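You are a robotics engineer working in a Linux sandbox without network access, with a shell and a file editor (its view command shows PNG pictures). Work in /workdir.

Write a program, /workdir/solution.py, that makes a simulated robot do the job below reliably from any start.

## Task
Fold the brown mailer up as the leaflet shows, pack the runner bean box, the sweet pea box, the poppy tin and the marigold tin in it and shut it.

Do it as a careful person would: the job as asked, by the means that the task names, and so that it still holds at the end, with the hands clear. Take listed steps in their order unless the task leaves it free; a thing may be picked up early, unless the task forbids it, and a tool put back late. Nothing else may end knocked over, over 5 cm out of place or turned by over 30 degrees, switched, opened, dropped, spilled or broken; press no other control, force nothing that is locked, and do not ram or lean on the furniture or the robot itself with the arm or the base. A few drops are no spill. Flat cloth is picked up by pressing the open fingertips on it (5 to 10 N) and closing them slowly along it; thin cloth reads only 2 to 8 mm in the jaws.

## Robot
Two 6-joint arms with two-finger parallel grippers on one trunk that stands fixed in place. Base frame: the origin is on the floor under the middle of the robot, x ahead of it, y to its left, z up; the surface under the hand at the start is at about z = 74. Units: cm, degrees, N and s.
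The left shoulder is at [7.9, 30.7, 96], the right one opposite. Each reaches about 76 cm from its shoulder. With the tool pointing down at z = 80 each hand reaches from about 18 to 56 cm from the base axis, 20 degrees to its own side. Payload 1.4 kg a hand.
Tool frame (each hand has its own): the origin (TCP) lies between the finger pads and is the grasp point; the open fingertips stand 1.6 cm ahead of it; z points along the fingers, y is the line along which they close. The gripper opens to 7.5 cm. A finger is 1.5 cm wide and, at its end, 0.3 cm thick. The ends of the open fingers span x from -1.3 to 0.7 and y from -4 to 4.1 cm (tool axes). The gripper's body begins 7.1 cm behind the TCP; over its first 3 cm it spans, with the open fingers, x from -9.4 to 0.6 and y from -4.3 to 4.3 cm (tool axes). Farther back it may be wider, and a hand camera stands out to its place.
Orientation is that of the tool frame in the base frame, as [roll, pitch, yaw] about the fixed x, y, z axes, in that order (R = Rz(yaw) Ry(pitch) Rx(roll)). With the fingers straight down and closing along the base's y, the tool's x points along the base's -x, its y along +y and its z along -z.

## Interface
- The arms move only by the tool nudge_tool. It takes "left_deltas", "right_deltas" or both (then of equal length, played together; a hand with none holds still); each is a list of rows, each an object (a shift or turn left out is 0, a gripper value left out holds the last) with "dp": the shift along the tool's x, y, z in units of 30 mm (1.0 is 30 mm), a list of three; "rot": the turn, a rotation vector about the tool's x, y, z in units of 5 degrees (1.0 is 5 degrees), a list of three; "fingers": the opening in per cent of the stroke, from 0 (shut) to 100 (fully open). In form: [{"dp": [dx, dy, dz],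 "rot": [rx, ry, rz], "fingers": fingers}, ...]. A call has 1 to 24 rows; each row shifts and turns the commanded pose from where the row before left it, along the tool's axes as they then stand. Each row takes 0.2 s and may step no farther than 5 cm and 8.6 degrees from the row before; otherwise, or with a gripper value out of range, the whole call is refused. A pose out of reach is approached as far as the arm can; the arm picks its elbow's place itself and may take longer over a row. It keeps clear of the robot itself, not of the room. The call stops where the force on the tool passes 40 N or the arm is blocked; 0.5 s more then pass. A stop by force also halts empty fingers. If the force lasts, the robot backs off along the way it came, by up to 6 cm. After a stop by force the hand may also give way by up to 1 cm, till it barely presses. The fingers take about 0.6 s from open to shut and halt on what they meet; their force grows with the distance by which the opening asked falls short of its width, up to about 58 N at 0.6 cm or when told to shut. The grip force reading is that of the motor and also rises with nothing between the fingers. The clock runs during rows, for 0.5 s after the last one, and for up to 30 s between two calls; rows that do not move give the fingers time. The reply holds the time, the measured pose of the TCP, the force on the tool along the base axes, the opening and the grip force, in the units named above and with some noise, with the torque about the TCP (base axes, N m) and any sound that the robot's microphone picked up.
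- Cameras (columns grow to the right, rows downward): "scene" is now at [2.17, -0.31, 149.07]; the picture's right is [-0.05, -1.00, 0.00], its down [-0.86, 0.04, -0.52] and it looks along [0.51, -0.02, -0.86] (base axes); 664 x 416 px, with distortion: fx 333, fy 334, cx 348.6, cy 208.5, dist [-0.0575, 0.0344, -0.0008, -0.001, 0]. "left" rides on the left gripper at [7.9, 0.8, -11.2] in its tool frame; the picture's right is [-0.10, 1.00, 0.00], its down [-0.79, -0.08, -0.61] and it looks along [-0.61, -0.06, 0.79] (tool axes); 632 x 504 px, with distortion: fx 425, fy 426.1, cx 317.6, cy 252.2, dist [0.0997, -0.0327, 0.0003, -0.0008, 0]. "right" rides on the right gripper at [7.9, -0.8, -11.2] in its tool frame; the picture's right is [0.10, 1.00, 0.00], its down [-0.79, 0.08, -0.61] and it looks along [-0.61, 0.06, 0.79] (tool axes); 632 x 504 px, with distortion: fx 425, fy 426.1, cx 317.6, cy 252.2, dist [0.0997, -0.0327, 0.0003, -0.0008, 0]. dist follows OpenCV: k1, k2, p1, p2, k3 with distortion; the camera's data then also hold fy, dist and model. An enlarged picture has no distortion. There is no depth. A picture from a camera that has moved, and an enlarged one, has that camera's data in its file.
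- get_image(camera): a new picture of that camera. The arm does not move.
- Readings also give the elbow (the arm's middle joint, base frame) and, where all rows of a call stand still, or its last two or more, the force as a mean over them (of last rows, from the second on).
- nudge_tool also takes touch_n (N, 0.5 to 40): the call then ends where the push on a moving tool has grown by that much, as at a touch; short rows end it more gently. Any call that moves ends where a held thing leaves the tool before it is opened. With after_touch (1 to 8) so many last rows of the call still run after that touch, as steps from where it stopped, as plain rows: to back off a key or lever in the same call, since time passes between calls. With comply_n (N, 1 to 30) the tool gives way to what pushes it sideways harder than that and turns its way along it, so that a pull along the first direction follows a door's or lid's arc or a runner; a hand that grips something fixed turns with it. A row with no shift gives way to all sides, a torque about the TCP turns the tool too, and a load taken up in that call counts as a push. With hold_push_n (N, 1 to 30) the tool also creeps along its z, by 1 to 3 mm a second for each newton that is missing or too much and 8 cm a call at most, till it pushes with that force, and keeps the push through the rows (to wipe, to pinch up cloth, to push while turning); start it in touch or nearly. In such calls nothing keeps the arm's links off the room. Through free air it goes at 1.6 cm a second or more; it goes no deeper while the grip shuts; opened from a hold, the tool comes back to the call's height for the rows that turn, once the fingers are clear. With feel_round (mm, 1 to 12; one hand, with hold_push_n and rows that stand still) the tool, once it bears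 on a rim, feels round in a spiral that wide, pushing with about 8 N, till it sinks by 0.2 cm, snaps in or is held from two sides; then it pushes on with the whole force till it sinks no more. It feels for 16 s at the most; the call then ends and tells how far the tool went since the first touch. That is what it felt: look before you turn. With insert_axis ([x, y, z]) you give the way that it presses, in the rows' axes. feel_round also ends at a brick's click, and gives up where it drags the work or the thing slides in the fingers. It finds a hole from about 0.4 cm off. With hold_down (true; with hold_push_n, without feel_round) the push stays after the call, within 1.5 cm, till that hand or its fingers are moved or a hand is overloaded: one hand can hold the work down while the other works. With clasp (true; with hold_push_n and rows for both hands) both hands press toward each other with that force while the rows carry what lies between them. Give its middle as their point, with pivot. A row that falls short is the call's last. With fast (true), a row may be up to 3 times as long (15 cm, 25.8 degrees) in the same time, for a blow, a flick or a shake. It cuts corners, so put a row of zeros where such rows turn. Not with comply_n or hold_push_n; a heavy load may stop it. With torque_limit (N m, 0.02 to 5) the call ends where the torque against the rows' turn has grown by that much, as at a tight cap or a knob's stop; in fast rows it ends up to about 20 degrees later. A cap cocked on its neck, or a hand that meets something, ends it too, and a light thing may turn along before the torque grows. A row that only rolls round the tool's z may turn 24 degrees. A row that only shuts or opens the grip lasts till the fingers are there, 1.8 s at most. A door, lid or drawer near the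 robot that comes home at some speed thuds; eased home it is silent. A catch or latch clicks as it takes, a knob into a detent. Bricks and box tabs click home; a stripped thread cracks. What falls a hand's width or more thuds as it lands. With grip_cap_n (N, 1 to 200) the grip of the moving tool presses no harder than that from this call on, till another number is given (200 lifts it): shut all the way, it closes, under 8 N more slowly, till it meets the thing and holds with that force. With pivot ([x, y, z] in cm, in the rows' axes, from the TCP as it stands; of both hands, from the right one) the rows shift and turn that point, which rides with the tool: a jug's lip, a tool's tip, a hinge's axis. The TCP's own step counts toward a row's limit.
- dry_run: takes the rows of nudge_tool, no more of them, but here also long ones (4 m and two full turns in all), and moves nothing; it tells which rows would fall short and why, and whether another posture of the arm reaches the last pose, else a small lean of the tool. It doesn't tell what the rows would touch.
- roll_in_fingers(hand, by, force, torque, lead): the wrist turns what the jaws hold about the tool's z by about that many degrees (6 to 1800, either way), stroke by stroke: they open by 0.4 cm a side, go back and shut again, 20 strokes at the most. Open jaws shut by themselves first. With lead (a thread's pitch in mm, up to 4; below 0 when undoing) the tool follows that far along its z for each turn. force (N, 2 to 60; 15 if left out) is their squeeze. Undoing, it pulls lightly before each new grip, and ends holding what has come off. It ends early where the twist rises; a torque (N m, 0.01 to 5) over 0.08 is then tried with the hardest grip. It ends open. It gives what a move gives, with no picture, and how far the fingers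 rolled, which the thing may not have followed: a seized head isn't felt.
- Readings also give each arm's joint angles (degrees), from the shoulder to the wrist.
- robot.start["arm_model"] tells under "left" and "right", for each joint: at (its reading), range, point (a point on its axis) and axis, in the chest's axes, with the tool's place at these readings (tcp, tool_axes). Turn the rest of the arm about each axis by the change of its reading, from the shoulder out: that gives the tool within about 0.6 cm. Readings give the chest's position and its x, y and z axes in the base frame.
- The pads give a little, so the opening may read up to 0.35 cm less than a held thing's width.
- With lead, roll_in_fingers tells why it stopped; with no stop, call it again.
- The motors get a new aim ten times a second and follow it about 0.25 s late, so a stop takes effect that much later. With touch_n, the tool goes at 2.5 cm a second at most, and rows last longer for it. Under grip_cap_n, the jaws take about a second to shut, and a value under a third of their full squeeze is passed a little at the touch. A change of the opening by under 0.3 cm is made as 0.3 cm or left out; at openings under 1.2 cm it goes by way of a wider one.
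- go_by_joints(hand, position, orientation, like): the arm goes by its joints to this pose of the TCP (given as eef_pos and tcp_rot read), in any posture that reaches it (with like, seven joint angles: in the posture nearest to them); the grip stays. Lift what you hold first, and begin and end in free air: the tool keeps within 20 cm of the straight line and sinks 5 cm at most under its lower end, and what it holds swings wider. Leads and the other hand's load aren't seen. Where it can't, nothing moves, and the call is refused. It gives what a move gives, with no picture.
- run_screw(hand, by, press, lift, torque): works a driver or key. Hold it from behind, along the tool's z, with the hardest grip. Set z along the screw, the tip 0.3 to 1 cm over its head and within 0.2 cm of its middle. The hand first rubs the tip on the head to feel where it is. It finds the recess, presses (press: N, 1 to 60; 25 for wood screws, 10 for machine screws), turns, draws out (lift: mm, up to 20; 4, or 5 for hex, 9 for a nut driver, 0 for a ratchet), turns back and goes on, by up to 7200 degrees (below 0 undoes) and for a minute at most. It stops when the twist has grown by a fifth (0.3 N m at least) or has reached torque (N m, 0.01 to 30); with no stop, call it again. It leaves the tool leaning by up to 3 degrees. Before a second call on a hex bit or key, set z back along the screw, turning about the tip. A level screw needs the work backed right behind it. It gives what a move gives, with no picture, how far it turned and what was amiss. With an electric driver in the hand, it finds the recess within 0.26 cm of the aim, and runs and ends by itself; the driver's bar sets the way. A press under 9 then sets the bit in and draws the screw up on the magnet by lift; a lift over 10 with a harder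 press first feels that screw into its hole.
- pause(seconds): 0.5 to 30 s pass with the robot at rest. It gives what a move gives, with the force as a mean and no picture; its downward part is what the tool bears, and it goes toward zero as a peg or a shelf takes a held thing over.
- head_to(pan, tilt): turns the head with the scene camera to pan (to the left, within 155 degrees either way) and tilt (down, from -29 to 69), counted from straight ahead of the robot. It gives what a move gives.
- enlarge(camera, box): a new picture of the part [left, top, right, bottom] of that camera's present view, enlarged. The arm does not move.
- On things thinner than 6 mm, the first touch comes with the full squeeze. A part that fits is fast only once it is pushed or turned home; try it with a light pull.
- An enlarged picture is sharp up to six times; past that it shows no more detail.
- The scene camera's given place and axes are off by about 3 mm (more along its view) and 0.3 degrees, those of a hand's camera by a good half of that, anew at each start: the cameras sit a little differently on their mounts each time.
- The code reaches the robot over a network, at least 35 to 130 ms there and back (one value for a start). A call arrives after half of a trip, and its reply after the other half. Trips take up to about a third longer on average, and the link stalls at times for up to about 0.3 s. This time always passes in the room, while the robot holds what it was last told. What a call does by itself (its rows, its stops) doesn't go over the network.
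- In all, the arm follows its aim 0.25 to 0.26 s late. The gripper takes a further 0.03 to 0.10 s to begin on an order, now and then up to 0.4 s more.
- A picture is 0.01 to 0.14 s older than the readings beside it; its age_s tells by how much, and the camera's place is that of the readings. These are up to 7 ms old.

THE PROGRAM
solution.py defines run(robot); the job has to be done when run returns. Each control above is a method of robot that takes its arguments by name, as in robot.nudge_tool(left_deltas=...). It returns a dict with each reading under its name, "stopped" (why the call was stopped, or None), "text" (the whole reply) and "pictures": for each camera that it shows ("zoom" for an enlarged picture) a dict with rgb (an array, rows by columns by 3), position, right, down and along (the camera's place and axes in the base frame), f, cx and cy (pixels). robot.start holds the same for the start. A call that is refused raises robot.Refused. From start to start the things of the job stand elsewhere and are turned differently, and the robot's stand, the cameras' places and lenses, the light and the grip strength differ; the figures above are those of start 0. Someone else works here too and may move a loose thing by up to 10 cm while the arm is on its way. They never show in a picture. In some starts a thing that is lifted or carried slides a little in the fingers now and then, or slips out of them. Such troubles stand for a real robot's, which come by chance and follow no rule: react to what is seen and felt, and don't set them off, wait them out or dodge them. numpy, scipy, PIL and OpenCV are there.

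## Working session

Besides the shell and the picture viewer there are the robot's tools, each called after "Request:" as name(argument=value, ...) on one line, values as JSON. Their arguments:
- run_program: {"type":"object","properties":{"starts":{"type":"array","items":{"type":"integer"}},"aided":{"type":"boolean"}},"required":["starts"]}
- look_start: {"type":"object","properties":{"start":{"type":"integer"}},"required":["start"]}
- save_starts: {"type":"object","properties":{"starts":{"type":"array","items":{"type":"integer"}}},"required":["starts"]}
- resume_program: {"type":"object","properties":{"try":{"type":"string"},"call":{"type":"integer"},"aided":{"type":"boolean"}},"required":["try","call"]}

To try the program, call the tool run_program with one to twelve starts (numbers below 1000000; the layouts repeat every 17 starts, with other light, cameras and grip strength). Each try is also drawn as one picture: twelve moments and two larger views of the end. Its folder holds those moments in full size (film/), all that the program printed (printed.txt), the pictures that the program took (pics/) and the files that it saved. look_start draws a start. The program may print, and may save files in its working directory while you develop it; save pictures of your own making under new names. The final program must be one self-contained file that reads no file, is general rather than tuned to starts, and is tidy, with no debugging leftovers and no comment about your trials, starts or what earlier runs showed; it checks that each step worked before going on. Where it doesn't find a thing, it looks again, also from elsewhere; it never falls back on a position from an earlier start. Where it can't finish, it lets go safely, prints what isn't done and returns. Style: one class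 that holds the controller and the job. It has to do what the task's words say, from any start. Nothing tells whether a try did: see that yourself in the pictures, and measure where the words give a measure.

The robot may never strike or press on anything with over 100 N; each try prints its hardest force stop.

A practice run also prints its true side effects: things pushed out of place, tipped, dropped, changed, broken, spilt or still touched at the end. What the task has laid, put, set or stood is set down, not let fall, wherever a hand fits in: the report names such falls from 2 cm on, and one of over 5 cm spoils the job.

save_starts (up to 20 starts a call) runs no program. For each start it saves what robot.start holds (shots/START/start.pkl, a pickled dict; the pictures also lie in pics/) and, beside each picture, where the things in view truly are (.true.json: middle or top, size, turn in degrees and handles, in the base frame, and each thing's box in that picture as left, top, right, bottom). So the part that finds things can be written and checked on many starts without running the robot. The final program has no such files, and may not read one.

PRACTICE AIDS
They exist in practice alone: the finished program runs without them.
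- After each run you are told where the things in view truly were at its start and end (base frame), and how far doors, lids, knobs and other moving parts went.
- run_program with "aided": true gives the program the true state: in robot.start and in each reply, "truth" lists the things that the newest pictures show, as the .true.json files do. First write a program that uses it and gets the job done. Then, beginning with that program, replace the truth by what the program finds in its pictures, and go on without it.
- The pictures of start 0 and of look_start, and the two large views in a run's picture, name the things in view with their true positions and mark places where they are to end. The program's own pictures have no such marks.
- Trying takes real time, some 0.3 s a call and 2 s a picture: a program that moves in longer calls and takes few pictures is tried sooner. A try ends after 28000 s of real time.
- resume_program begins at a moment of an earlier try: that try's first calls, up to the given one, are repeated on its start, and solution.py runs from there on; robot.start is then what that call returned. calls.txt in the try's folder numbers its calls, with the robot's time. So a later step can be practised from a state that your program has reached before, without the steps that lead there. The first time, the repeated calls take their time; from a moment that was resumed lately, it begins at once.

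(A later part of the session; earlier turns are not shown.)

```bash
cd /workdir; cat runs/003_start2/printed.txt | cut -c1-420; ls runs/003_start2/pics
```

```text
/workdir/runs/003_start2 ['.link', 'solution.py', 'printed.txt', 'pics']
{'dp': [0, 0, 0]} 1
0.71 {'stopped': None, 'time': 0.8, 'right_eef_pos': [34.01, -20.15, 95.14], 'right_tcp_rot': [179.5, 0.2, 179.9], 'right_ft_force': [0.2, 0.8, 0.7], 'right_mean force': [-0.03, -0.1, -0.02], 'right_moment': [-0.01, 0.01, 0.01], 'right_finger_gap': 7.49, 'right_gripper_force': 0.0, 'right_joint angles': [16.7, 14.5, 0.0, 94.6, 70.5, 89.6, 16.8], 'right_elbow': [14.3, -27.5, 121.6], "right joints allow a turn about th
{'dp': [0, 0, 0]} 1
0.69 {'stopped': None, 'time': 1.6, 'right_eef_pos': [34.01, -20.15, 95.14], 'right_tcp_rot': [179.5, 0.2, 179.9], 'right_ft_force': [-0.1, -0.4, -0.3], 'right_mean force': [-0.12, 0.15, -0.14], 'right_moment': [0.01, 0.0, 0.03], 'right_finger_gap': 7.49, 'right_gripper_force': 0.1, 'right_joint angles': [16.7, 14.5, 0.0, 94.6, 70.5, 89.6, 16.8], 'right_elbow': [14.3, -27.5, 121.6], "right joints allow a turn about t
{'dp': [0, 0, 1]} 3
1.07 {'stopped': None, 'time': 2.9, 'right_eef_pos': [33.92, -20.17, 86.3], 'right_tcp_rot': [179.5, 0.4, 179.9], 'right_ft_force': [-2.1, -0.3, 0.1], 'right_moment': [0.0, 0.06, -0.05], 'right_finger_gap': 7.49, 'right_gripper_force': 0.0, 'right_joint angles': [16.7, 19.2, 0.0, 109.4, 50.9, 89.6, 16.8], 'right_elbow': [16.2, -26.91, 120.9], "right joints allow a turn about the tool's z of": [100.0, -140.0]} [] 16
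{'dp': [0, 0, 0]} 1
0.68 {'stopped': None, 'time': 3.7, 'right_eef_pos': [33.9, -20.2, 86.32], 'right_tcp_rot': [179.5, 0.3, 179.8], 'right_ft_force': [0.3, -0.1, -0.3], 'right_mean force': [-0.07, 0.05, 0.54], 'right_moment': [-0.02, 0.0, 0.0], 'right_finger_gap': 7.49, 'right_gripper_force': 0.0, 'right_joint angles': [16.7, 19.1, 0.0, 109.4, 51.0, 89.6, 16.8], 'right_elbow': [16.2, -26.91, 120.9], "right joints allow a turn about the
{'dp': [0, 0, -1]} 3
0.99 {'stopped': None, 'time': 4.9, 'right_eef_pos': [33.95, -20.19, 94.8], 'right_tcp_rot': [179.6, -0.2, 179.8], 'right_ft_force': [1.4, -0.3, -0.8], 'right_moment': [0.02, -0.05, -0.04], 'right_finger_gap': 7.49, 'right_gripper_force': 0.0, 'right_joint angles': [16.7, 14.8, 0.0, 95.1, 70.1, 89.6, 16.9], 'right_elbow': [14.39, -27.49, 121.5], "right joints allow a turn about the tool's z of": [100.0, -140.0]} [] 1
{'dp': [0, 1, 0]} 3
1.02 {'stopped': None, 'time': 6.1, 'right_eef_pos': [34.08, -11.04, 95.29], 'right_tcp_rot': [179.0, 0.6, -180.0], 'right_ft_force': [-0.9, -2.4, -0.7], 'right_moment': [0.04, -0.02, 0.01], 'right_finger_gap': 7.49, 'right_gripper_force': 0.1, 'right_joint angles': [30.0, 22.3, 0.0, 83.9, 72.8, 89.5, 30.0], 'right_elbow': [16.39, -24.0, 120.39], "right joints allow a turn about the tool's z of": [90.0, -150.0]} [] 1
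{'dp': [0, -1, 0]} 3
1.24 {'stopped': None, 'time': 7.4, 'right_eef_pos': [33.95, -20.18, 95.03], 'right_tcp_rot': [179.6, -0.2, 179.8], 'right_ft_force': [2.1, 1.1, 0.5], 'right_moment': [-0.01, 0.06, -0.02], 'right_finger_gap': 7.49, 'right_gripper_force': 0.1, 'right_joint angles': [16.7, 14.8, 0.0, 94.6, 70.7, 89.6, 16.8], 'right_elbow': [14.4, -27.5, 121.5], "right joints allow a turn about the tool's z of": [100.0, -140.0]} [] 16
{'dp': [-1, 0, 0]} 4
1.17 {'stopped': None, 'time': 8.8, 'right_eef_pos': [45.76, -20.22, 95.28], 'right_tcp_rot': [179.5, 0.6, 179.9], 'right_ft_force': [-6.9, -0.6, -1.3], 'right_moment': [-0.02, -0.06, -0.02], 'right_finger_gap': 7.49, 'right_gripper_force': 0.1, 'right_joint angles': [12.3, 43.2, 0.0, 51.2, 84.9, 89.7, 12.4], 'right_elbow': [25.61, -25.68, 115.19], "right joints allow a turn about the tool's z of": [110.0, -130.0]} [
{'dp': [1, 0, 0]} 4
1.12 {'stopped': None, 'time': 10.2, 'right_eef_pos': [33.96, -20.13, 95.01], 'right_tcp_rot': [179.6, -0.2, 180.0], 'right_ft_force': [4.0, 0.2, 1.1], 'right_moment': [0.02, 0.06, -0.03], 'right_finger_gap': 7.49, 'right_gripper_force': 0.0, 'right_joint angles': [16.7, 14.8, 0.0, 94.6, 70.6, 89.6, 16.7], 'right_elbow': [14.39, -27.48, 121.5], "right joints allow a turn about the tool's z of": [100.0, -140.0]} [] 16
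{'dp': [0.03, 0, 0]} 1
0.73 {'stopped': None, 'time': 11.0, 'right_eef_pos': [33.93, -20.18, 95.03], 'right_tcp_rot': [179.6, -0.2, 180.0], 'right_ft_force': [1.7, 0.3, 0.3], 'right_moment': [0.0, 0.02, 0.01], 'right_finger_gap': 7.49, 'right_gripper_force': 0.2, 'right_joint angles': [16.7, 14.8, 0.0, 94.6, 70.7, 89.6, 16.7], 'right_elbow': [14.39, -27.48, 121.5], "right joints allow a turn about the tool's z of": [100.0, -140.0]} [] 16
{'dp': [0.03, 0, 0]} 1
0.77 {'stopped': None, 'time': 11.8, 'right_eef_pos': [33.79, -20.21, 95.06], 'right_tcp_rot': [179.7, -0.3, -180.0], 'right_ft_force': [1.2, -0.2, -0.1], 'right_moment': [-0.02, 0.03, 0.04], 'right_finger_gap': 7.49, 'right_gripper_force': 0.1, 'right_joint angles': [16.7, 14.5, 0.0, 95.0, 70.7, 89.6, 16.7], 'right_elbow': [14.2, -27.51, 121.62], "right joints allow a turn about the tool's z of": [100.0, -140.0]} []
{'dp': [0.03, 0, 0]} 1
1.04 {'stopped': None, 'time': 12.7, 'right_eef_pos': [33.78, -20.18, 95.06], 'right_tcp_rot': [179.7, -0.3, -180.0], 'right_ft_force': [1.1, 0.0, -0.2], 'right_moment': [-0.01, 0.02, -0.02], 'right_finger_gap': 7.49, 'right_gripper_force': 0.1, 'right_joint angles': [16.8, 14.5, 0.0, 95.0, 70.7, 89.6, 16.8], 'right_elbow': [14.2, -27.51, 121.62], "right joints allow a turn about the tool's z of": [100.0, -140.0]} []
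{'dp': [0.03, 0, 0]} 1
0.71 {'stopped': None, 'time': 13.5, 'right_eef_pos': [33.63, -20.19, 95.06], 'right_tcp_rot': [179.7, -0.3, -180.0], 'right_ft_force': [1.2, -0.5, 0.5], 'right_moment': [0.02, 0.01, -0.01], 'right_finger_gap': 7.49, 'right_gripper_force': 0.1, 'right_joint angles': [16.8, 14.2, 0.0, 95.3, 70.7, 89.6, 16.8], 'right_elbow': [14.08, -27.51, 121.59], "right joints allow a turn about the tool's z of": [100.0, -140.0]} []
{'dp': [0.03, 0, 0]} 1
0.67 {'stopped': None, 'time': 14.3, 'right_eef_pos': [33.59, -20.19, 94.95], 'right_tcp_rot': [179.7, -0.3, -180.0], 'right_ft_force': [0.4, -0.3, 0.6], 'right_moment': [-0.02, 0.0, 0.0], 'right_finger_gap': 7.49, 'right_gripper_force': 0.1, 'right_joint angles': [16.8, 14.2, 0.0, 95.6, 70.4, 89.6, 16.8], 'right_elbow': [14.08, -27.51, 121.59], "right joints allow a turn about the tool's z of": [100.0, -140.0]} [] 1
{'dp': [0.03, 0, 0]} 1
0.71 {'stopped': None, 'time': 15.1, 'right_eef_pos': [33.49, -20.19, 95.05], 'right_tcp_rot': [179.6, -0.2, 180.0], 'right_ft_force': [1.7, 0.3, 0.4], 'right_moment': [-0.03, 0.01, 0.01], 'right_finger_gap': 7.49, 'right_gripper_force': 0.0, 'right_joint angles': [16.9, 13.9, 0.0, 95.8, 70.5, 89.6, 16.9], 'right_elbow': [14.01, -27.6, 121.59], "right joints allow a turn about the tool's z of": [100.0, -140.0]} [] 16
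{'fingers': 0} 1
1.04 {'stopped': None, 'time': 16.4, 'right_eef_pos': [33.45, -20.22, 95.03], 'right_tcp_rot': [179.5, -0.1, -179.9], 'right_ft_force': [1.1, 1.0, -0.3], 'right_mean force': [2.02, 0.45, 0.53], 'right_moment': [-0.01, 0.04, 0.0], 'right_finger_gap': 0.0, 'right_gripper_force': 41.6, 'right_joint angles': [16.9, 13.6, 0.0, 96.1, 70.3, 89.5, 16.8], 'right_elbow': [13.89, -27.59, 121.71], "right joints allow a turn abou
time: 16.4
left_eef_pos: [29.03, 42.01, 95.02]
left_tcp_rot: [179.4, -0.6, -179.9]
left_ft_force: [0.3, 0.4, -0.8]
left_mean force: [-0.09, 0.21, -0.04]
left_moment: [-0.02, 0.01, -0.03]
left_finger_gap: 7.49
left_gripper_force: 0.1
left_joint angles: [-23.2, 6.7, 0.0, 104.4, 69.2, 90.8, -23.1]
left_elbow: [10.71, 32.0, 122.19]
right_eef_pos: [33.45, -20.22, 95.03]
right_tcp_rot: [179.5, -0.1, -179.9]
right_ft_force: [1.1, 1.0, -0.3]
right_mean force: [2.02, 0.45, 0.53]
right_moment: [-0.01, 0.04, 0.0]
right_finger_gap: 0.0
right_gripper_force: 41.6
right_joint angles: [16.9, 13.6, 0.0, 96.1, 70.3, 89.5, 16.8]
right_elbow: [13.89, -27.59, 121.71]
right joints allow a turn about the tool's z of: [100.0, -140.0]
chest position: [0.0, -0.01, 96.0]
chest axes: [[1.0, 0.0, 0.0], [0.0, 1.0, 0.0], [0.0, 0.0, 1.0]]
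head pan, tilt: [-3.6, 68.8]
dict_keys(['stopped', 'text', 'time', 'left_eef_pos', 'left_tcp_rot', 'left_ft_force', 'left_mean force', 'left_moment', 'left_finger_gap', 'left_gripper_force', 'left_joint angles', 'left_elbow', 'right_eef_pos', 'right_tcp_rot', 'right_ft_force', 'right_mean force', 'right_moment', 'right_finger_gap', 'right_gripper_force', 'right_joint angles', 'right_elbow', "right joints allow a turn about the tool's z of", 'che
{'stopped': None, 'text': 'right hand would fall short: row 1 (row 1: joint 4 at its end (1 is at the shoulder); short by 46.8 cm and 0.0 degrees; no clear posture reaches the last pose from here)', 'right hand would fall short': 'row 1 (row 1: joint 4 at its end (1 is at the shoulder); short by 46.8 cm and 0.0 degrees; no clear posture reaches the last pose from here)', 'truth': [{'name': 'brown mailer', 'centre': [
0.77 {'stopped': None} ['right'] 16
taken
{'position': array([ 25.67, -21.  , 106.23]), 'right': array([-0.099 ,  0.9951,  0.009 ]), 'down': array([0.7889, 0.073 , 0.6102]), 'along': array([ 0.6064,  0.0675, -0.7922]), 'f': 425.0, 'cx': 317.6, 'cy': 252.2, 'fy': 426.1, 'dist': array([ 0.0997, -0.0327,  0.0003, -0.0008,  0.    ]), 'model': 'radial', 'age_s': 0.125}
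0.94 {'stopped': None, 'time': 17.7, 'right_eef_pos': [33.45, -20.22, 95.03], 'right_tcp_rot': [179.5, -0.1, -179.9], 'right_ft_force': [1.1, 1.3, -0.1], 'right_mean force': [0.87, 0.56, 0.25], 'right_moment': [0.01, 0.04, -0.01], 'right_finger_gap': 0.0, 'right_gripper_force': 41.8, 'right_joint angles': [16.9, 13.6, 0.0, 96.1, 70.3, 89.5, 16.8], 'right_elbow': [13.89, -27.59, 121.71]} [] 16
time: 17.7
left_eef_pos: [29.03, 42.01, 95.02]
left_tcp_rot: [179.4, -0.6, -179.9]
left_ft_force: [-0.2, -0.2, 0.4]
left_mean force: [0.0, 0.08, -0.14]
left_moment: [0.01, -0.01, -0.05]
left_finger_gap: 7.49
left_gripper_force: 0.0
left_joint angles: [-23.2, 6.7, 0.0, 104.4, 69.2, 90.8, -23.1]
left_elbow: [10.71, 32.0, 122.19]
right_eef_pos: [33.45, -20.22, 95.03]
right_tcp_rot: [179.5, -0.1, -179.9]
right_ft_force: [1.1, 1.3, -0.1]
right_mean force: [0.87, 0.56, 0.25]
right_moment: [0.01, 0.04, -0.01]
right_finger_gap: 0.0
right_gripper_force: 41.8
right_joint angles: [16.9, 13.6, 0.0, 96.1, 70.3, 89.5, 16.8]
right_elbow: [13.89, -27.59, 121.71]
chest position: [0.0, -0.01, 96.0]
chest axes: [[1.0, 0.0, 0.0], [0.0, 1.0, 0.0], [0.0, 0.0, 1.0]]
head pan, tilt: [-3.6, 68.8]
1.21 {'stopped': None, 'time': 18.9, 'right_eef_pos': [33.45, -20.22, 95.03], 'right_tcp_rot': [179.5, -0.1, -179.9], 'right_ft_force': [2.0, -0.4, 0.2], 'right_moment': [0.05, -0.01, -0.02], 'right_finger_gap': 0.0, 'right_gripper_force': 42.0, 'right_joint angles': [16.9, 13.6, 0.0, 96.1, 70.3, 89.5, 16.8], 'right_elbow': [13.89, -27.59, 121.71]} [] 16
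time: 18.9
left_eef_pos: [29.03, 42.01, 95.02]
left_tcp_rot: [179.4, -0.6, -179.9]
left_ft_force: [0.6, -0.1, 0.5]
left_moment: [-0.02, -0.01, 0.06]
left_finger_gap: 7.49
left_gripper_force: 0.1
left_joint angles: [-23.2, 6.7, 0.0, 104.4, 69.2, 90.8, -23.1]
left_elbow: [10.71, 32.0, 122.19]
right_eef_pos: [33.45, -20.22, 95.03]
right_tcp_rot: [179.5, -0.1, -179.9]
right_ft_force: [2.0, -0.4, 0.2]
right_moment: [0.05, -0.01, -0.02]
right_finger_gap: 0.0
right_gripper_force: 42.0
right_joint angles: [16.9, 13.6, 0.0, 96.1, 70.3, 89.5, 16.8]
right_elbow: [13.89, -27.59, 121.71]
chest position: [0.0, -0.01, 96.0]
chest axes: [[1.0, 0.0, 0.0], [0.0, 1.0, 0.0], [0.0, 0.0, 1.0]]
head pan, tilt: [0.0, 65.0]
0.62 {'stopped': None} ['zoom'] 16
2.55 times; it has an f, cx and cy of its own
['Refused', 'start']
000_left.json
000_left.png
000_right.json
000_right.png
000_scene.json
000_scene.png
020_right.json
020_right.png
024_zoom.json
024_zoom.png
```

```bash
mkdir -p /workdir/dev; cd /workdir
cat > dev/lib0.py <<'EOF'
import numpy as np, time, json, pickle, cv2
from scipy.spatial.transform import Rotation as Rot
np.set_printoptions(precision=2, suppress=True, linewidth=200)
A=lambda *a: np.array(a,float)
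def unit(v): v=np.asarray(v,float); return v/np.linalg.norm(v)
def rot(axis,deg): return Rot.from_rotvec(unit(axis)*np.radians(deg)).as_matrix()
def rpy(r): return Rot.from_euler('xyz',r,degrees=True).as_matrix()
X,Y,Z=np.eye(3)
DOWN=np.diag([-1.,1,-1])
def frame(z,x):
    z=unit(z); x=unit(np.asarray(x,float)-np.dot(x,z)*z); return np.column_stack([x,np.cross(z,x),z])
class Bot:
    def __init__(s,robot):
        s.r=robot; s.last=robot.start; s.n=0
        s.cmd={h:s.pose(h) for h in('left','right')}
        s.truth={}
        s.note(robot.start)
    def note(s,r):
        for t in r.get('truth',[]): s.truth[t['name'].replace('brown mailer ','')]=t
    def pose(s,h): return np.array(s.last[h+'_eef_pos']), rpy(s.last[h+'_tcp_rot'])
    def rows(s,h,way,step,turn):
        p,R=s.cmd[h]; out=[]
        for w in way:
            q,S=w[0],w[1]; f=w[2] if len(w)>2 else None
            q=p if q is None else np.array(q,float); S=R if S is None else S
            rv=Rot.from_matrix(R.T@S).as_rotvec()
            n=int(max(1,np.ceil(np.linalg.norm(q-p)/step-1e-6),np.ceil(np.degrees(np.linalg.norm(rv))/turn-1e-6)))
            for k in range(1,n+1): out.append((p+(q-p)*k/n,R@Rot.from_rotvec(rv*k/n).as_matrix(),f))
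            p,R=q,S
        return out
    def go(s,left=None,right=None,step=4.,turn=8.,**kw):
        seq={h:s.rows(h,w,step,turn) for h,w in(('left',left),('right',right)) if w}
        n=max(len(v) for v in seq.values())
        for h in seq: seq[h]+=[seq[h][-1]]*(n-len(seq[h]))
        for i in range(0,n,24):
            args={}
            for h,v in seq.items():
                p,R=s.cmd[h]; rows=[]
                for q,S,f in v[i:i+24]:
                    row={'dp':(R.T@(q-p)/3).tolist(),'rot':(Rot.from_matrix(R.T@S).as_rotvec(degrees=True)/5).tolist()}
                    if f is not None: row['fingers']=float(f)
                    rows.append(row); p,R=q,S
                args[h+'_deltas']=rows; s.cmd[h]=(p,R)
            r=s.r.nudge_tool(**args,**kw); s.last=r; s.note(r)
            extra=[l for l in r['text'].split('\n') if not l.startswith(('time','left_','right_','chest','head','left joints','right joints'))]
            if extra: print('   !!',extra)
            if r['stopped']:
                for h in seq: s.cmd[h]=s.pose(h)
                break
        return s.last
    def show(s,tag,*hs):
        for h in hs:
            p,R=s.pose(h); q,S=s.cmd[h]
            print(tag,'t%.0f'%s.last['time'],h[0],p,'lag',p-q,Rot.from_matrix(R@S.T).as_rotvec(degrees=True).round(1),'F',s.last[h+'_ft_force'],'gap',s.last[h+'_finger_gap'])
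    def angles(s):
        m=s.truth.get('brown mailer',{})
        print('    box',m.get('centre'),m.get('yaw'),m.get('tilt'),{''.join(w[0] for w in k.split()):round(t['now']) for k,t in s.truth.items() if 'now' in t and abs(t['now'])>0.5})
    def snap(s,name,cam='scene',box=None):
        r=s.r.get_image(camera=cam) if box is None else s.r.enlarge(camera=cam,box=[int(b) for b in box])
        s.note(r); p=list(r['pictures'].values())[0]
        s.n+=1; cv2.imwrite('s%02d_%s.png'%(s.n,name),p['rgb'][:,:,::-1]); return p
EOF
cat > dev/mk.sh <<'EOF'
#!/bin/bash
cd /workdir; cat "$@" > solution.py; python3 -m py_compile solution.py
EOF
cat > dev/sheet.py <<'EOF'
import sys,glob,os
from PIL import Image,ImageDraw
run=sorted(glob.glob('/workdir/runs/*'))[-1] if sys.argv[1]=='last' else glob.glob('/workdir/runs/%s_*'%sys.argv[1])[0]
pat=sys.argv[2] if len(sys.argv)>2 else 's[0-9]*.png'
cols=int(sys.argv[3]) if len(sys.argv)>3 else 3
w=int(sys.argv[4]) if len(sys.argv)>4 else 560
fs=sorted(sum([glob.glob(run+'/'+p) for p in pat.split(',')],[]))
ims=[Image.open(f).convert('RGB') for f in fs]
ims=[i.resize((w,int(i.size[1]*w/i.size[0])),Image.LANCZOS) for i in ims]
h=max(i.size[1] for i in ims); rows=(len(ims)+cols-1)//cols
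W=Image.new('RGB',(w*cols,h*rows))
for k,(f,i) in enumerate(zip(fs,ims)):
    d=ImageDraw.Draw(i); d.rectangle([0,0,170,12],fill='black'); d.text((2,0),os.path.basename(f),fill='yellow'); W.paste(i,(w*(k%cols),h*(k//cols)))
W.save('/workdir/pics/sheet.png'); print(run,len(fs),W.size)
EOF
chmod +x dev/mk.sh
cat > dev/e1.py <<'EOF'
def run(robot):
    b=Bot(robot)
    robot.head_to(pan=0,tilt=62)
    b.go(left=[(A(30,45,100),DOWN)],right=[(A(30,-45,100),DOWN)]); b.show('park','left','right')
    b.snap('flat',box=[200,110,480,330])
    b.snap('all')
    # gripper views: tool pointing to +y, seen from the head
    for name,R in (('side',frame(Y,-X)),('top',frame(Y,A(-.5,0,.85)))):
        b.go(right=[(A(28,5,100),R,100)]); b.show(name,'right'); print(b.last['right_joint angles'])
        p=b.snap(name,box=[260,110,560,330]); pickle.dump((p,b.last),open(name+'_o.pkl','wb'))
        b.go(right=[(None,None,0)])
        p=b.snap(name,box=[260,110,560,330]); pickle.dump((p,b.last),open(name+'_c.pkl','wb'))
        b.snap(name+'tip',box=[270,160,400,260])
    b.snap('hand',cam='right')
EOF
dev/mk.sh dev/lib0.py dev/e1.py
```

```text
(no output)
```

Request:
run_program(starts=[9])

```text
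start 9: the program ran to its end; ended at 12 s after 15 calls; force stops 0; side effects: none; picture: runs/004_start9/film.png
truly, at the start (base frame, cm): brown mailer middle [31.3, -0.2, 74.1], turned -99.0 degrees; runner bean box middle [32.8, 36.5, 75.0], turned 43.0 degrees; brown mailer inside top [31.7, -0.3, 74.3], turned -99.0 degrees; sweet pea box middle [48.8, 18.0, 74.9], turned -130.0 degrees; poppy tin middle [40.0, -32.6, 74.8], turned -169.0 degrees; marigold tin middle [39.7, -22.1, 74.8], turned -69.0 degrees; brown mailer right back ear middle [37.6, -13.7, 74.1], turned to 0.0 degrees (shut 90.0, open 0.0); brown mailer right wall top middle [28.6, -16.3, 74.1], turned to 0.0 degrees (shut 90.0, open 0.0); brown mailer right outer wall middle [29.1, -13.1, 74.1], turned to -0.0 degrees (shut 90.0, open 0.0); brown mailer right inner wall middle [28.1, -19.4, 74.1], turned to 0.0 degrees (shut 90.0, open 0.0); brown mailer right lid wing middle [46.3, -14.0, 74.1], turned to 0.0 degrees (shut 90.0, open 0.0); brown mailer back wall middle [39.7, -1.7, 74.1], turned to -0.0 degrees (shut 90.0, open 0.0); brown mailer right front ear middle [21.0, -10.9, 74.1], turned to -0.0 degrees (shut 90.0, open 0.0); brown mailer lid middle [48.0, -3.0, 74.1], turned to -0.0 degrees (shut 90.0, open 0.0); brown mailer front wall middle [22.9, 1.2, 74.1], turned to 0.0 degrees (shut 90.0, open 0.0); brown mailer tuck flap middle [55.9, -4.4, 74.1], turned to -0.0 degrees (shut 90.0, open 0.0)
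truly, at the end (base frame, cm): brown mailer middle [31.3, -0.2, 74.1], turned -99.0 degrees; runner bean box middle [32.8, 36.5, 75.0], turned 43.0 degrees; brown mailer inside top [31.7, -0.3, 74.3], turned -99.0 degrees; sweet pea box middle [48.8, 18.0, 74.9], turned -130.0 degrees; brown mailer front wall middle [22.9, 1.2, 74.1], turned to 0.0 degrees (shut 90.0, open 0.0); brown mailer left front ear middle [25.0, 13.2, 74.1], turned to -0.0 degrees (shut 90.0, open 0.0); brown mailer left outer wall middle [33.4, 12.6, 74.1], turned to -0.0 degrees (shut 90.0, open 0.0); brown mailer left wall top middle [34.0, 15.8, 74.1], turned to 0.0 degrees (shut 90.0, open 0.0); brown mailer back wall middle [39.7, -1.7, 74.1], turned to -0.0 degrees (shut 90.0, open 0.0); brown mailer left back ear middle [41.6, 10.4, 74.1], turned to 0.0 degrees (shut 90.0, open 0.0); brown mailer left inner wall middle [34.5, 18.9, 74.1], turned to 0.0 degrees (shut 90.0, open 0.0); brown mailer right front ear middle [21.0, -10.9, 74.1], turned to -0.0 degrees (shut 90.0, open 0.0); brown mailer right outer wall middle [29.1, -13.1, 74.1], turned to -0.0 degrees (shut 90.0, open 0.0); brown mailer right back ear middle [37.6, -13.7, 74.1], turned to 0.0 degrees (shut 90.0, open 0.0); brown mailer lid middle [48.0, -3.0, 74.1], turned to -0.0 degrees (shut 90.0, open 0.0); brown mailer right wall top middle [28.6, -16.3, 74.1], turned to 0.0 degrees (shut 90.0, open 0.0)
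truly, parts that move: brown mailer right back ear turns from 90 (shut) to 0 (open) degrees: 0 at the start, 0 to 0 on the way, 0 at the end; brown mailer right wall top turns from 90 (shut) to 0 (open) degrees: 0 at the start, 0 to 0 on the way, 0 at the end; brown mailer right outer wall turns from 90 (shut) to 0 (open) degrees: -0 at the start, -0 to -0 on the way, -0 at the end; brown mailer right inner wall turns from 90 (shut) to 0 (open) degrees: 0 at the start, 0 to 0 on the way, 0 at the end; brown mailer right lid wing turns from 90 (shut) to 0 (open) degrees: 0 at the start, 0 to 0 on the way, 0 at the end; brown mailer back wall turns from 90 (shut) to 0 (open) degrees: -0 at the start, -0 to -0 on the way, -0 at the end; brown mailer right front ear turns from 90 (shut) to 0 (open) degrees: -0 at the start, -0 to -0 on the way, -0 at the end; brown mailer lid turns from 90 (shut) to 0 (open) degrees: -0 at the start, -0 to -0 on the way, -0 at the end
park t3 l [30.09 45.29 99.9 ] lag [ 0.09  0.29 -0.1 ] [ 0.3  0.1 -0. ] F [1.2, 1.3, 1.1] gap 7.49
park t3 r [ 29.89 -45.01 100.09] lag [-0.11 -0.01  0.09] [-0.5 -0.2 -0.4] F [1.9, 0.1, -0.8] gap 7.49
side t7 r [ 27.95   4.73 100.12] lag [-0.05 -0.27  0.12] [0.  0.  0.2] F [-2.2, -2.5, 0.7] gap 7.49
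[34.5, 18.7, 0.0, 140.9, -69.5, 34.3, 89.9]
   !! ['right hand out of reach, approached as far as the arm can: row 5 (row 5: joint 6 at its end (1 is at the shoulder); short by 0.0 cm and 8.0 degrees)']
top t10 r [ 28.06   4.9  100.04] lag [ 0.06 -0.1   0.04] [ -0.7 -30.8   0.6] F [0.1, 0.1, -0.4] gap 7.49
[35.1, 22.7, 0.0, 142.1, -73.4, 34.7, 117.6]
```

```bash
cd /workdir; python3 dev/sheet.py last 's*.png' 3 640
```

```text
/workdir/runs/004_start9 9 (1920, 1530)
```

View /workdir/pics/sheet.png

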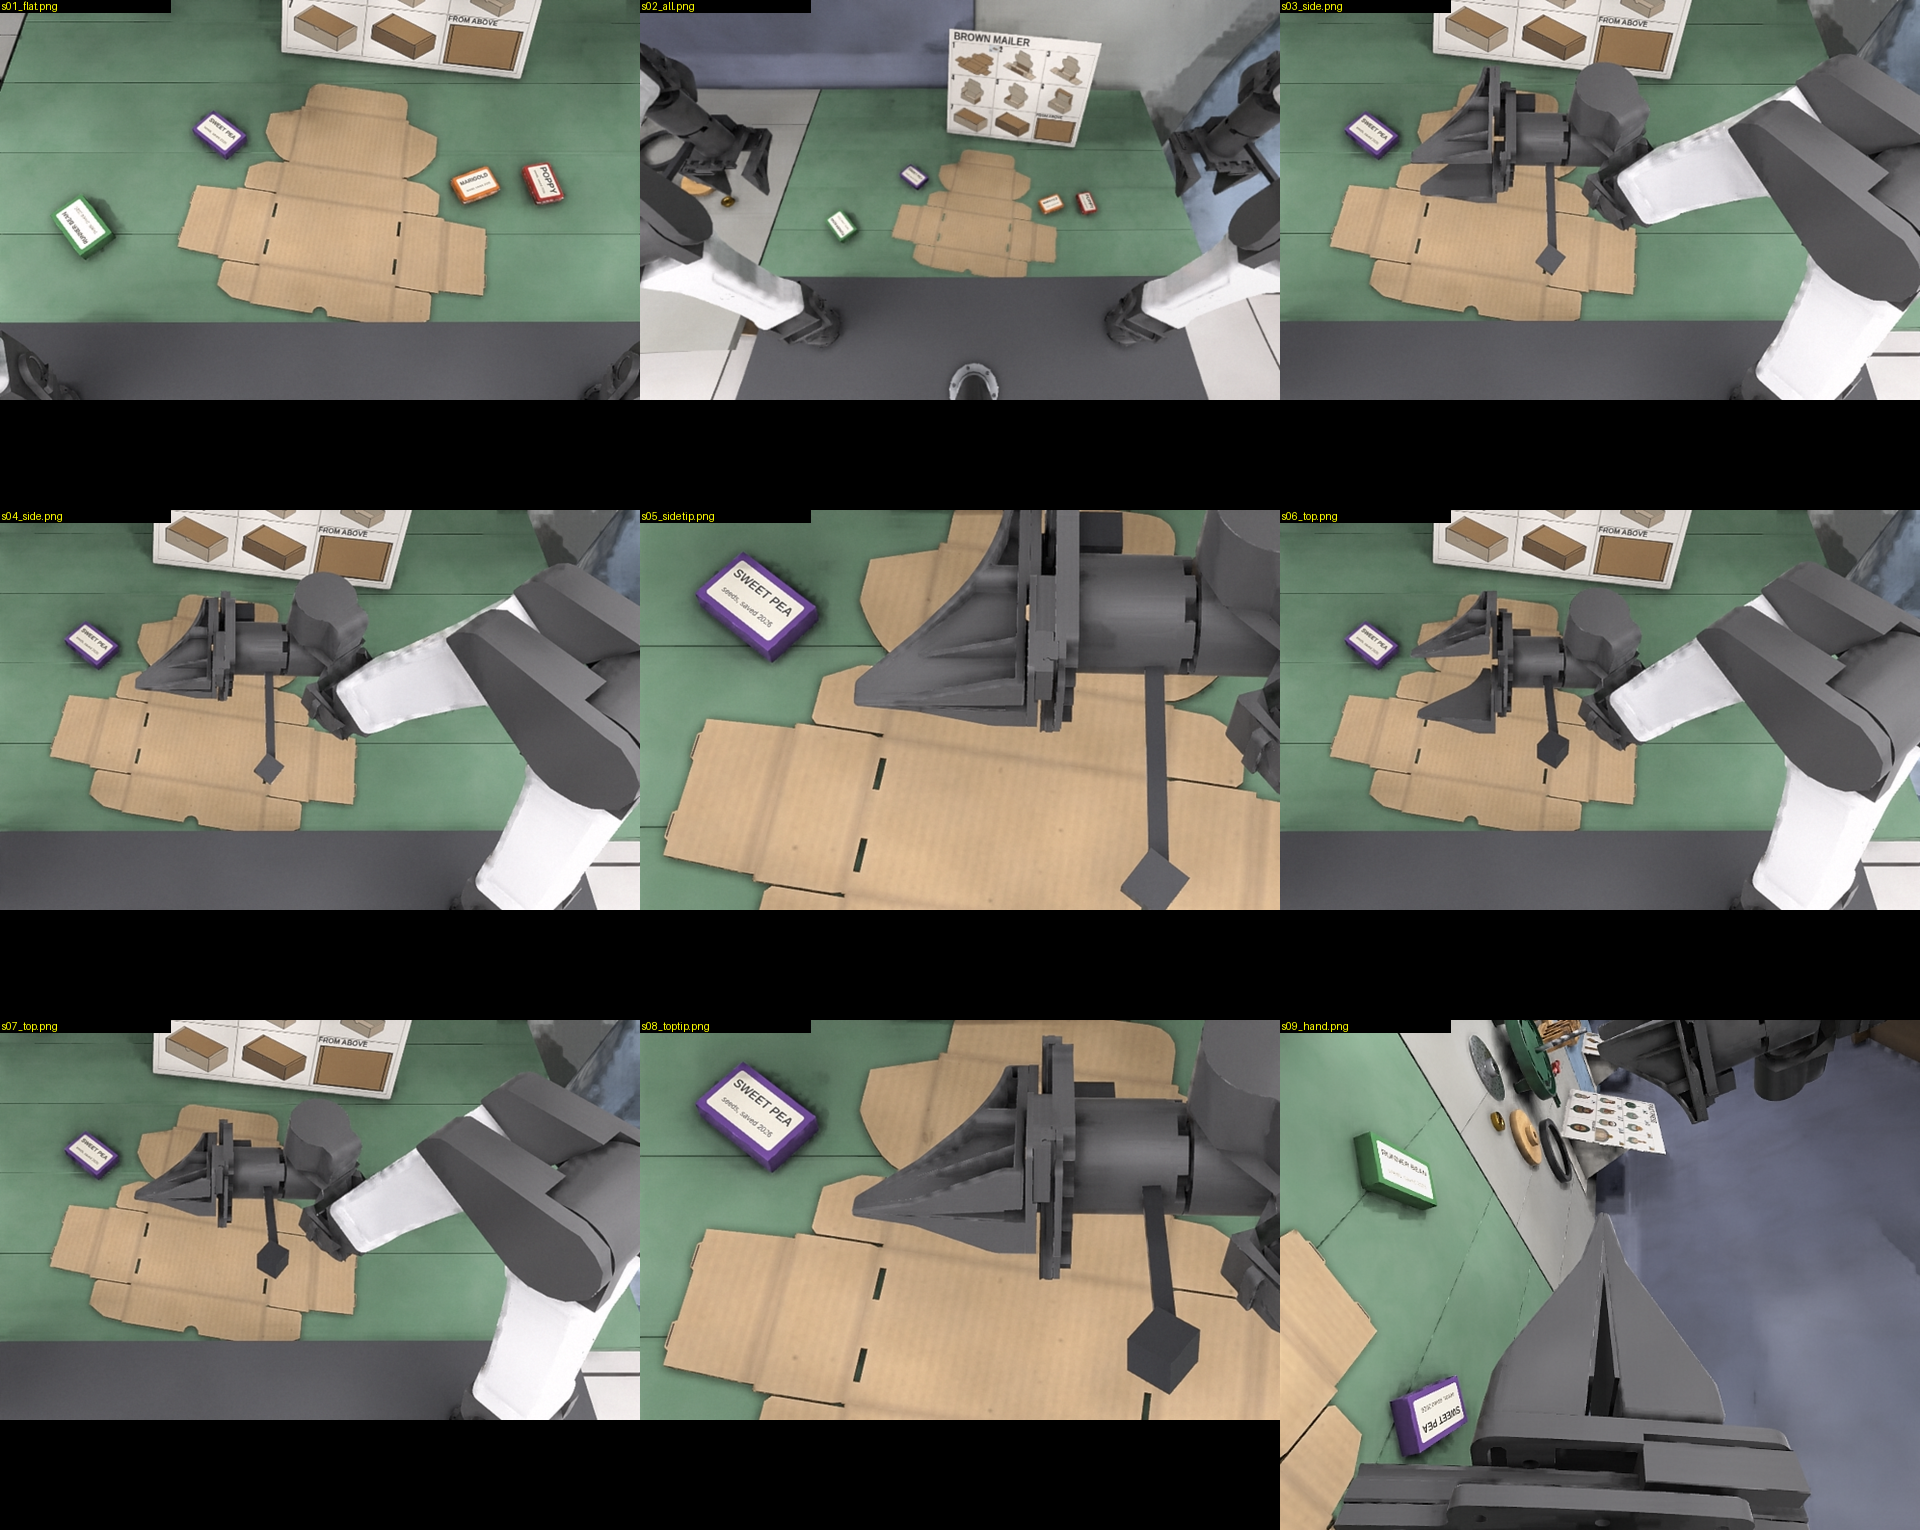

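```bash
cd /workdir; cat > dev/rect.py <<'EOF'
exec(open('/workdir/dev/lib0.py').read())
def project(p,P):
    d=np.asarray(P,float)-p['position']; z=d@p['along']; x=d@p['right']/z; y=d@p['down']/z
    if 'dist' in p:
        k1,k2,p1,p2,k3=p['dist']; r2=x*x+y*y; g=1+k1*r2+k2*r2*r2+k3*r2**3
        x,y=x*g+2*p1*x*y+p2*(r2+2*x*x),y*g+p1*(r2+2*y*y)+2*p2*x*y
    return np.stack([p['f']*x+p['cx'],p.get('fy',p['f'])*y+p['cy']],-1)
def rectify(p,o,a,b,ar,br,ppc,grid=1):
    aa,bb=np.meshgrid(np.arange(ar[0],ar[1],1/ppc),np.arange(br[1],br[0],-1/ppc))
    uv=project(p,o+aa[...,None]*a+bb[...,None]*b).astype(np.float32)
    im=cv2.remap(p['rgb'],uv[...,0],uv[...,1],cv2.INTER_CUBIC)[:,:,::-1].copy()
    if grid:
        ov=im.copy()
        for g in range(int(np.ceil(ar[0])),int(ar[1])+1):
            if g%grid==0:
                x=int(round((g-ar[0])*ppc)); cv2.line(ov,(x,0),(x,9999),(0,255,255) if g%5 else (0,0,255),1); cv2.putText(im,str(g),(x+1,10),0,.35,(255,255,255)); cv2.putText(ov,str(g),(x+1,10),0,.35,(255,255,255))
        for g in range(int(np.ceil(br[0])),int(br[1])+1):
            if g%grid==0:
                y=int(round((br[1]-g)*ppc)); cv2.line(ov,(0,y),(9999,y),(0,255,255) if g%5 else (0,0,255),1); cv2.putText(im,str(g),(1,y-1),0,.35,(255,255,255)); cv2.putText(ov,str(g),(1,y-1),0,.35,(255,255,255))
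        im=cv2.addWeighted(im,.75,ov,.25,0)
    return im
EOF
cat > /tmp/a.py <<'EOF'
exec(open('/workdir/dev/rect.py').read())
ims=[]
p,l=pickle.load(open('runs/004_start9/side_c.pkl','rb')); o=np.array(l['right_eef_pos']); R=rpy(l['right_tcp_rot'])
ims.append(rectify(p,o,-R[:,2],-R[:,0],(-4,24),(-12,14),28))
p,l=pickle.load(open('runs/004_start9/top_o.pkl','rb')); o=np.array(l['right_eef_pos']); R=rpy(l['right_tcp_rot'])
ims.append(rectify(p,o,-R[:,2],R[:,1],(-4,24),(-13,13),28))
cv2.imwrite('pics/a.png',np.hstack(ims))
EOF
python3 /tmp/a.py
```

```text
(no output)
```

View /workdir/pics/a.png

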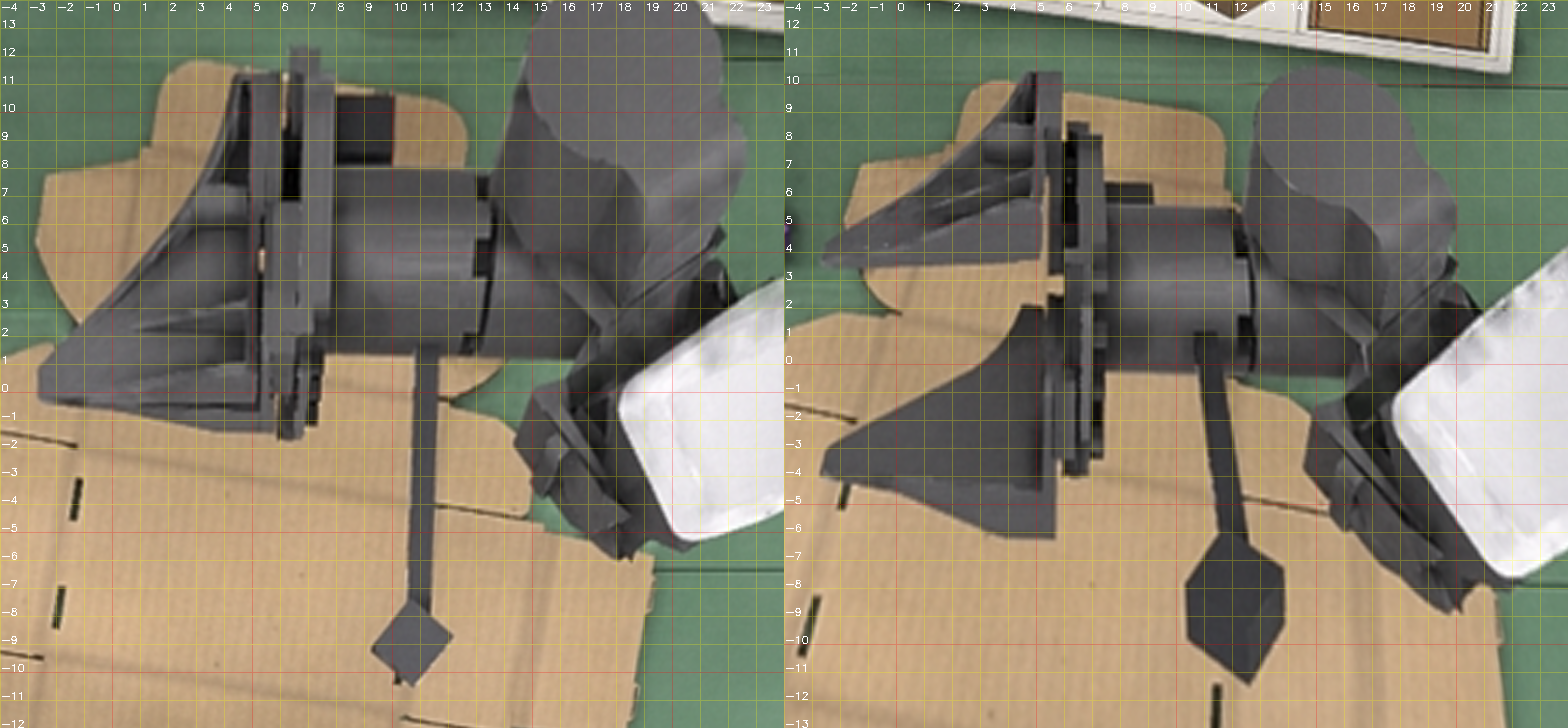

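```bash
cd /workdir
cat > dev/e2.py <<'EOF'
def run(robot):
    b=Bot(robot)
    robot.head_to(pan=0,tilt=66)
    b.go(left=[(A(30,45,100),DOWN)],right=[(A(30,-45,100),DOWN)])
    p0=b.snap('all'); out=[p0]
    m=b.truth['brown mailer']; c=np.array(m['centre']); R=rot(Z,m['yaw'])
    for u,v in ((-12,-2),(12,-2),(-7,16),(7,16),(0,-4),(-7,21),(7,21)):
        q=project(p0,c+R@A(u,v,0)); out.append(b.snap('z',box=[q[0]-55,q[1]-45,q[0]+55,q[1]+45]))
    pickle.dump((out,b.truth),open('flat.pkl','wb'))
EOF
sed -n '2,$p' dev/rect.py > dev/rect1.py; dev/mk.sh dev/lib0.py dev/rect1.py dev/e2.py
```

```text
(no output)
```

Request:
run_program(starts=[2], aided=true)

```text
start 2: the program ran to its end; ended at 4 s after 10 calls; force stops 0; side effects: none; picture: runs/005_start2/film.png
truly, at the start (base frame, cm): brown mailer middle [32.7, -10.1, 74.1], turned -87.0 degrees; runner bean box middle [51.4, 31.8, 75.0], turned -116.0 degrees; brown mailer inside top [33.1, -10.1, 74.3], turned -87.0 degrees; sweet pea box middle [47.2, 10.4, 74.9], turned 110.0 degrees; poppy tin middle [40.0, -43.3, 74.8], turned 119.0 degrees; marigold tin middle [48.1, -28.1, 74.8], turned 106.0 degrees; brown mailer right outer wall middle [33.4, -23.1, 74.1], turned to -0.0 degrees (shut 90.0, open 0.0); brown mailer right wall top middle [33.5, -26.3, 74.1], turned to 0.0 degrees (shut 90.0, open 0.0); brown mailer right back ear middle [41.7, -21.9, 74.1], turned to 0.0 degrees (shut 90.0, open 0.0); brown mailer right inner wall middle [33.7, -29.5, 74.1], turned to 0.0 degrees (shut 90.0, open 0.0); brown mailer right front ear middle [24.9, -22.8, 74.1], turned to -0.0 degrees (shut 90.0, open 0.0); brown mailer back wall middle [41.2, -9.7, 74.1], turned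 to -0.0 degrees (shut 90.0, open 0.0); brown mailer front wall middle [24.2, -10.6, 74.1], turned to 0.0 degrees (shut 90.0, open 0.0); brown mailer right lid wing middle [50.3, -20.3, 74.1], turned to 0.0 degrees (shut 90.0, open 0.0); brown mailer lid middle [49.6, -9.2, 74.1], turned to -0.0 degrees (shut 90.0, open 0.0); brown mailer left outer wall middle [32.0, 2.9, 74.1], turned to -0.0 degrees (shut 90.0, open 0.0)
truly, at the end (base frame, cm): brown mailer middle [32.7, -10.1, 74.1], turned -87.0 degrees; runner bean box middle [51.4, 31.8, 75.0], turned -116.0 degrees; brown mailer inside top [33.1, -10.1, 74.3], turned -87.0 degrees; sweet pea box middle [47.2, 10.4, 74.9], turned 110.0 degrees; poppy tin middle [40.0, -43.3, 74.8], turned 119.0 degrees; marigold tin middle [48.1, -28.1, 74.8], turned 106.0 degrees; brown mailer right inner wall middle [33.7, -29.5, 74.1], turned to 0.0 degrees (shut 90.0, open 0.0); brown mailer right wall top middle [33.5, -26.3, 74.1], turned to 0.0 degrees (shut 90.0, open 0.0); brown mailer right outer wall middle [33.4, -23.1, 74.1], turned to -0.0 degrees (shut 90.0, open 0.0); brown mailer right front ear middle [24.9, -22.8, 74.1], turned to -0.0 degrees (shut 90.0, open 0.0); brown mailer right back ear middle [41.7, -21.9, 74.1], turned to 0.0 degrees (shut 90.0, open 0.0); drain plate middle [34.0, 76.5, 74.9], turned -90.0 degrees; brown mailer right lid wing middle [50.3, -20.3, 74.1], turned to 0.0 degrees (shut 90.0, open 0.0); brown mailer front wall middle [24.2, -10.6, 74.1], turned to 0.0 degrees (shut 90.0, open 0.0); brown mailer left inner wall middle [31.6, 9.3, 74.1], turned to 0.0 degrees (shut 90.0, open 0.0); pressing disc middle [48.0, 77.0, 75.4], turned -90.0 degrees
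truly, parts that move: brown mailer right outer wall turns from 90 (shut) to 0 (open) degrees: -0 at the start, -0 to -0 on the way, -0 at the end; brown mailer right wall top turns from 90 (shut) to 0 (open) degrees: 0 at the start, 0 to 0 on the way, 0 at the end; brown mailer right back ear turns from 90 (shut) to 0 (open) degrees: 0 at the start, 0 to 0 on the way, 0 at the end; brown mailer right inner wall turns from 90 (shut) to 0 (open) degrees: 0 at the start, 0 to 0 on the way, 0 at the end; brown mailer right front ear turns from 90 (shut) to 0 (open) degrees: -0 at the start, -0 to -0 on the way, -0 at the end; brown mailer back wall turns from 90 (shut) to 0 (open) degrees: -0 at the start, -0 to -0 on the way, -0 at the end; brown mailer front wall turns from 90 (shut) to 0 (open) degrees: 0 at the start, 0 to 0 on the way, 0 at the end; brown mailer right lid wing turns from 90 (shut) to 0 (open) degrees: 0 at the start, 0 to 0 on the way, 0 at the end
```

```bash
cd /workdir; cat > /tmp/a.py <<'EOF'
exec(open('/workdir/dev/rect.py').read())
out,T=pickle.load(open('runs/005_start2/flat.pkl','rb'))
c=np.array(T['brown mailer']['centre']); c[2]=74.25
d=np.array(T['right inner wall']['centre'])-np.array(T['left inner wall']['centre']); yaw=np.degrees(np.arctan2(d[1],d[0])); print(yaw)
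R=rot(Z,yaw)
acc=None
for p in out[::-1]:
    if 'dist' in p: continue
    im=rectify(p,c,R[:,0],R[:,1],(-24,24),(-13,29),40,0)
    acc=im if acc is None else np.where((cv2.erode(acc.sum(2).astype(np.float32),np.ones((9,9)))>0)[...,None],acc,im)
cv2.imwrite('pics/blank.png',acc)
ov=acc.copy()
for g in range(-24,25): cv2.line(ov,((g+24)*40,0),((g+24)*40,9999),(255,255,0) if g%5 else (0,0,255)); cv2.putText(acc,str(g),((g+24)*40,12),0,.45,(255,255,255))
for g in range(-13,30): cv2.line(ov,(0,(29-g)*40),(9999,(29-g)*40),(255,255,0) if g%5 else (0,0,255)); cv2.putText(acc,str(g),(0,(29-g)*40),0,.45,(255,255,255))
cv2.imwrite('pics/a.png',cv2.addWeighted(acc,.8,ov,.2,0))
EOF
python3 /tmp/a.py
```

```text
-86.90196251481389
```

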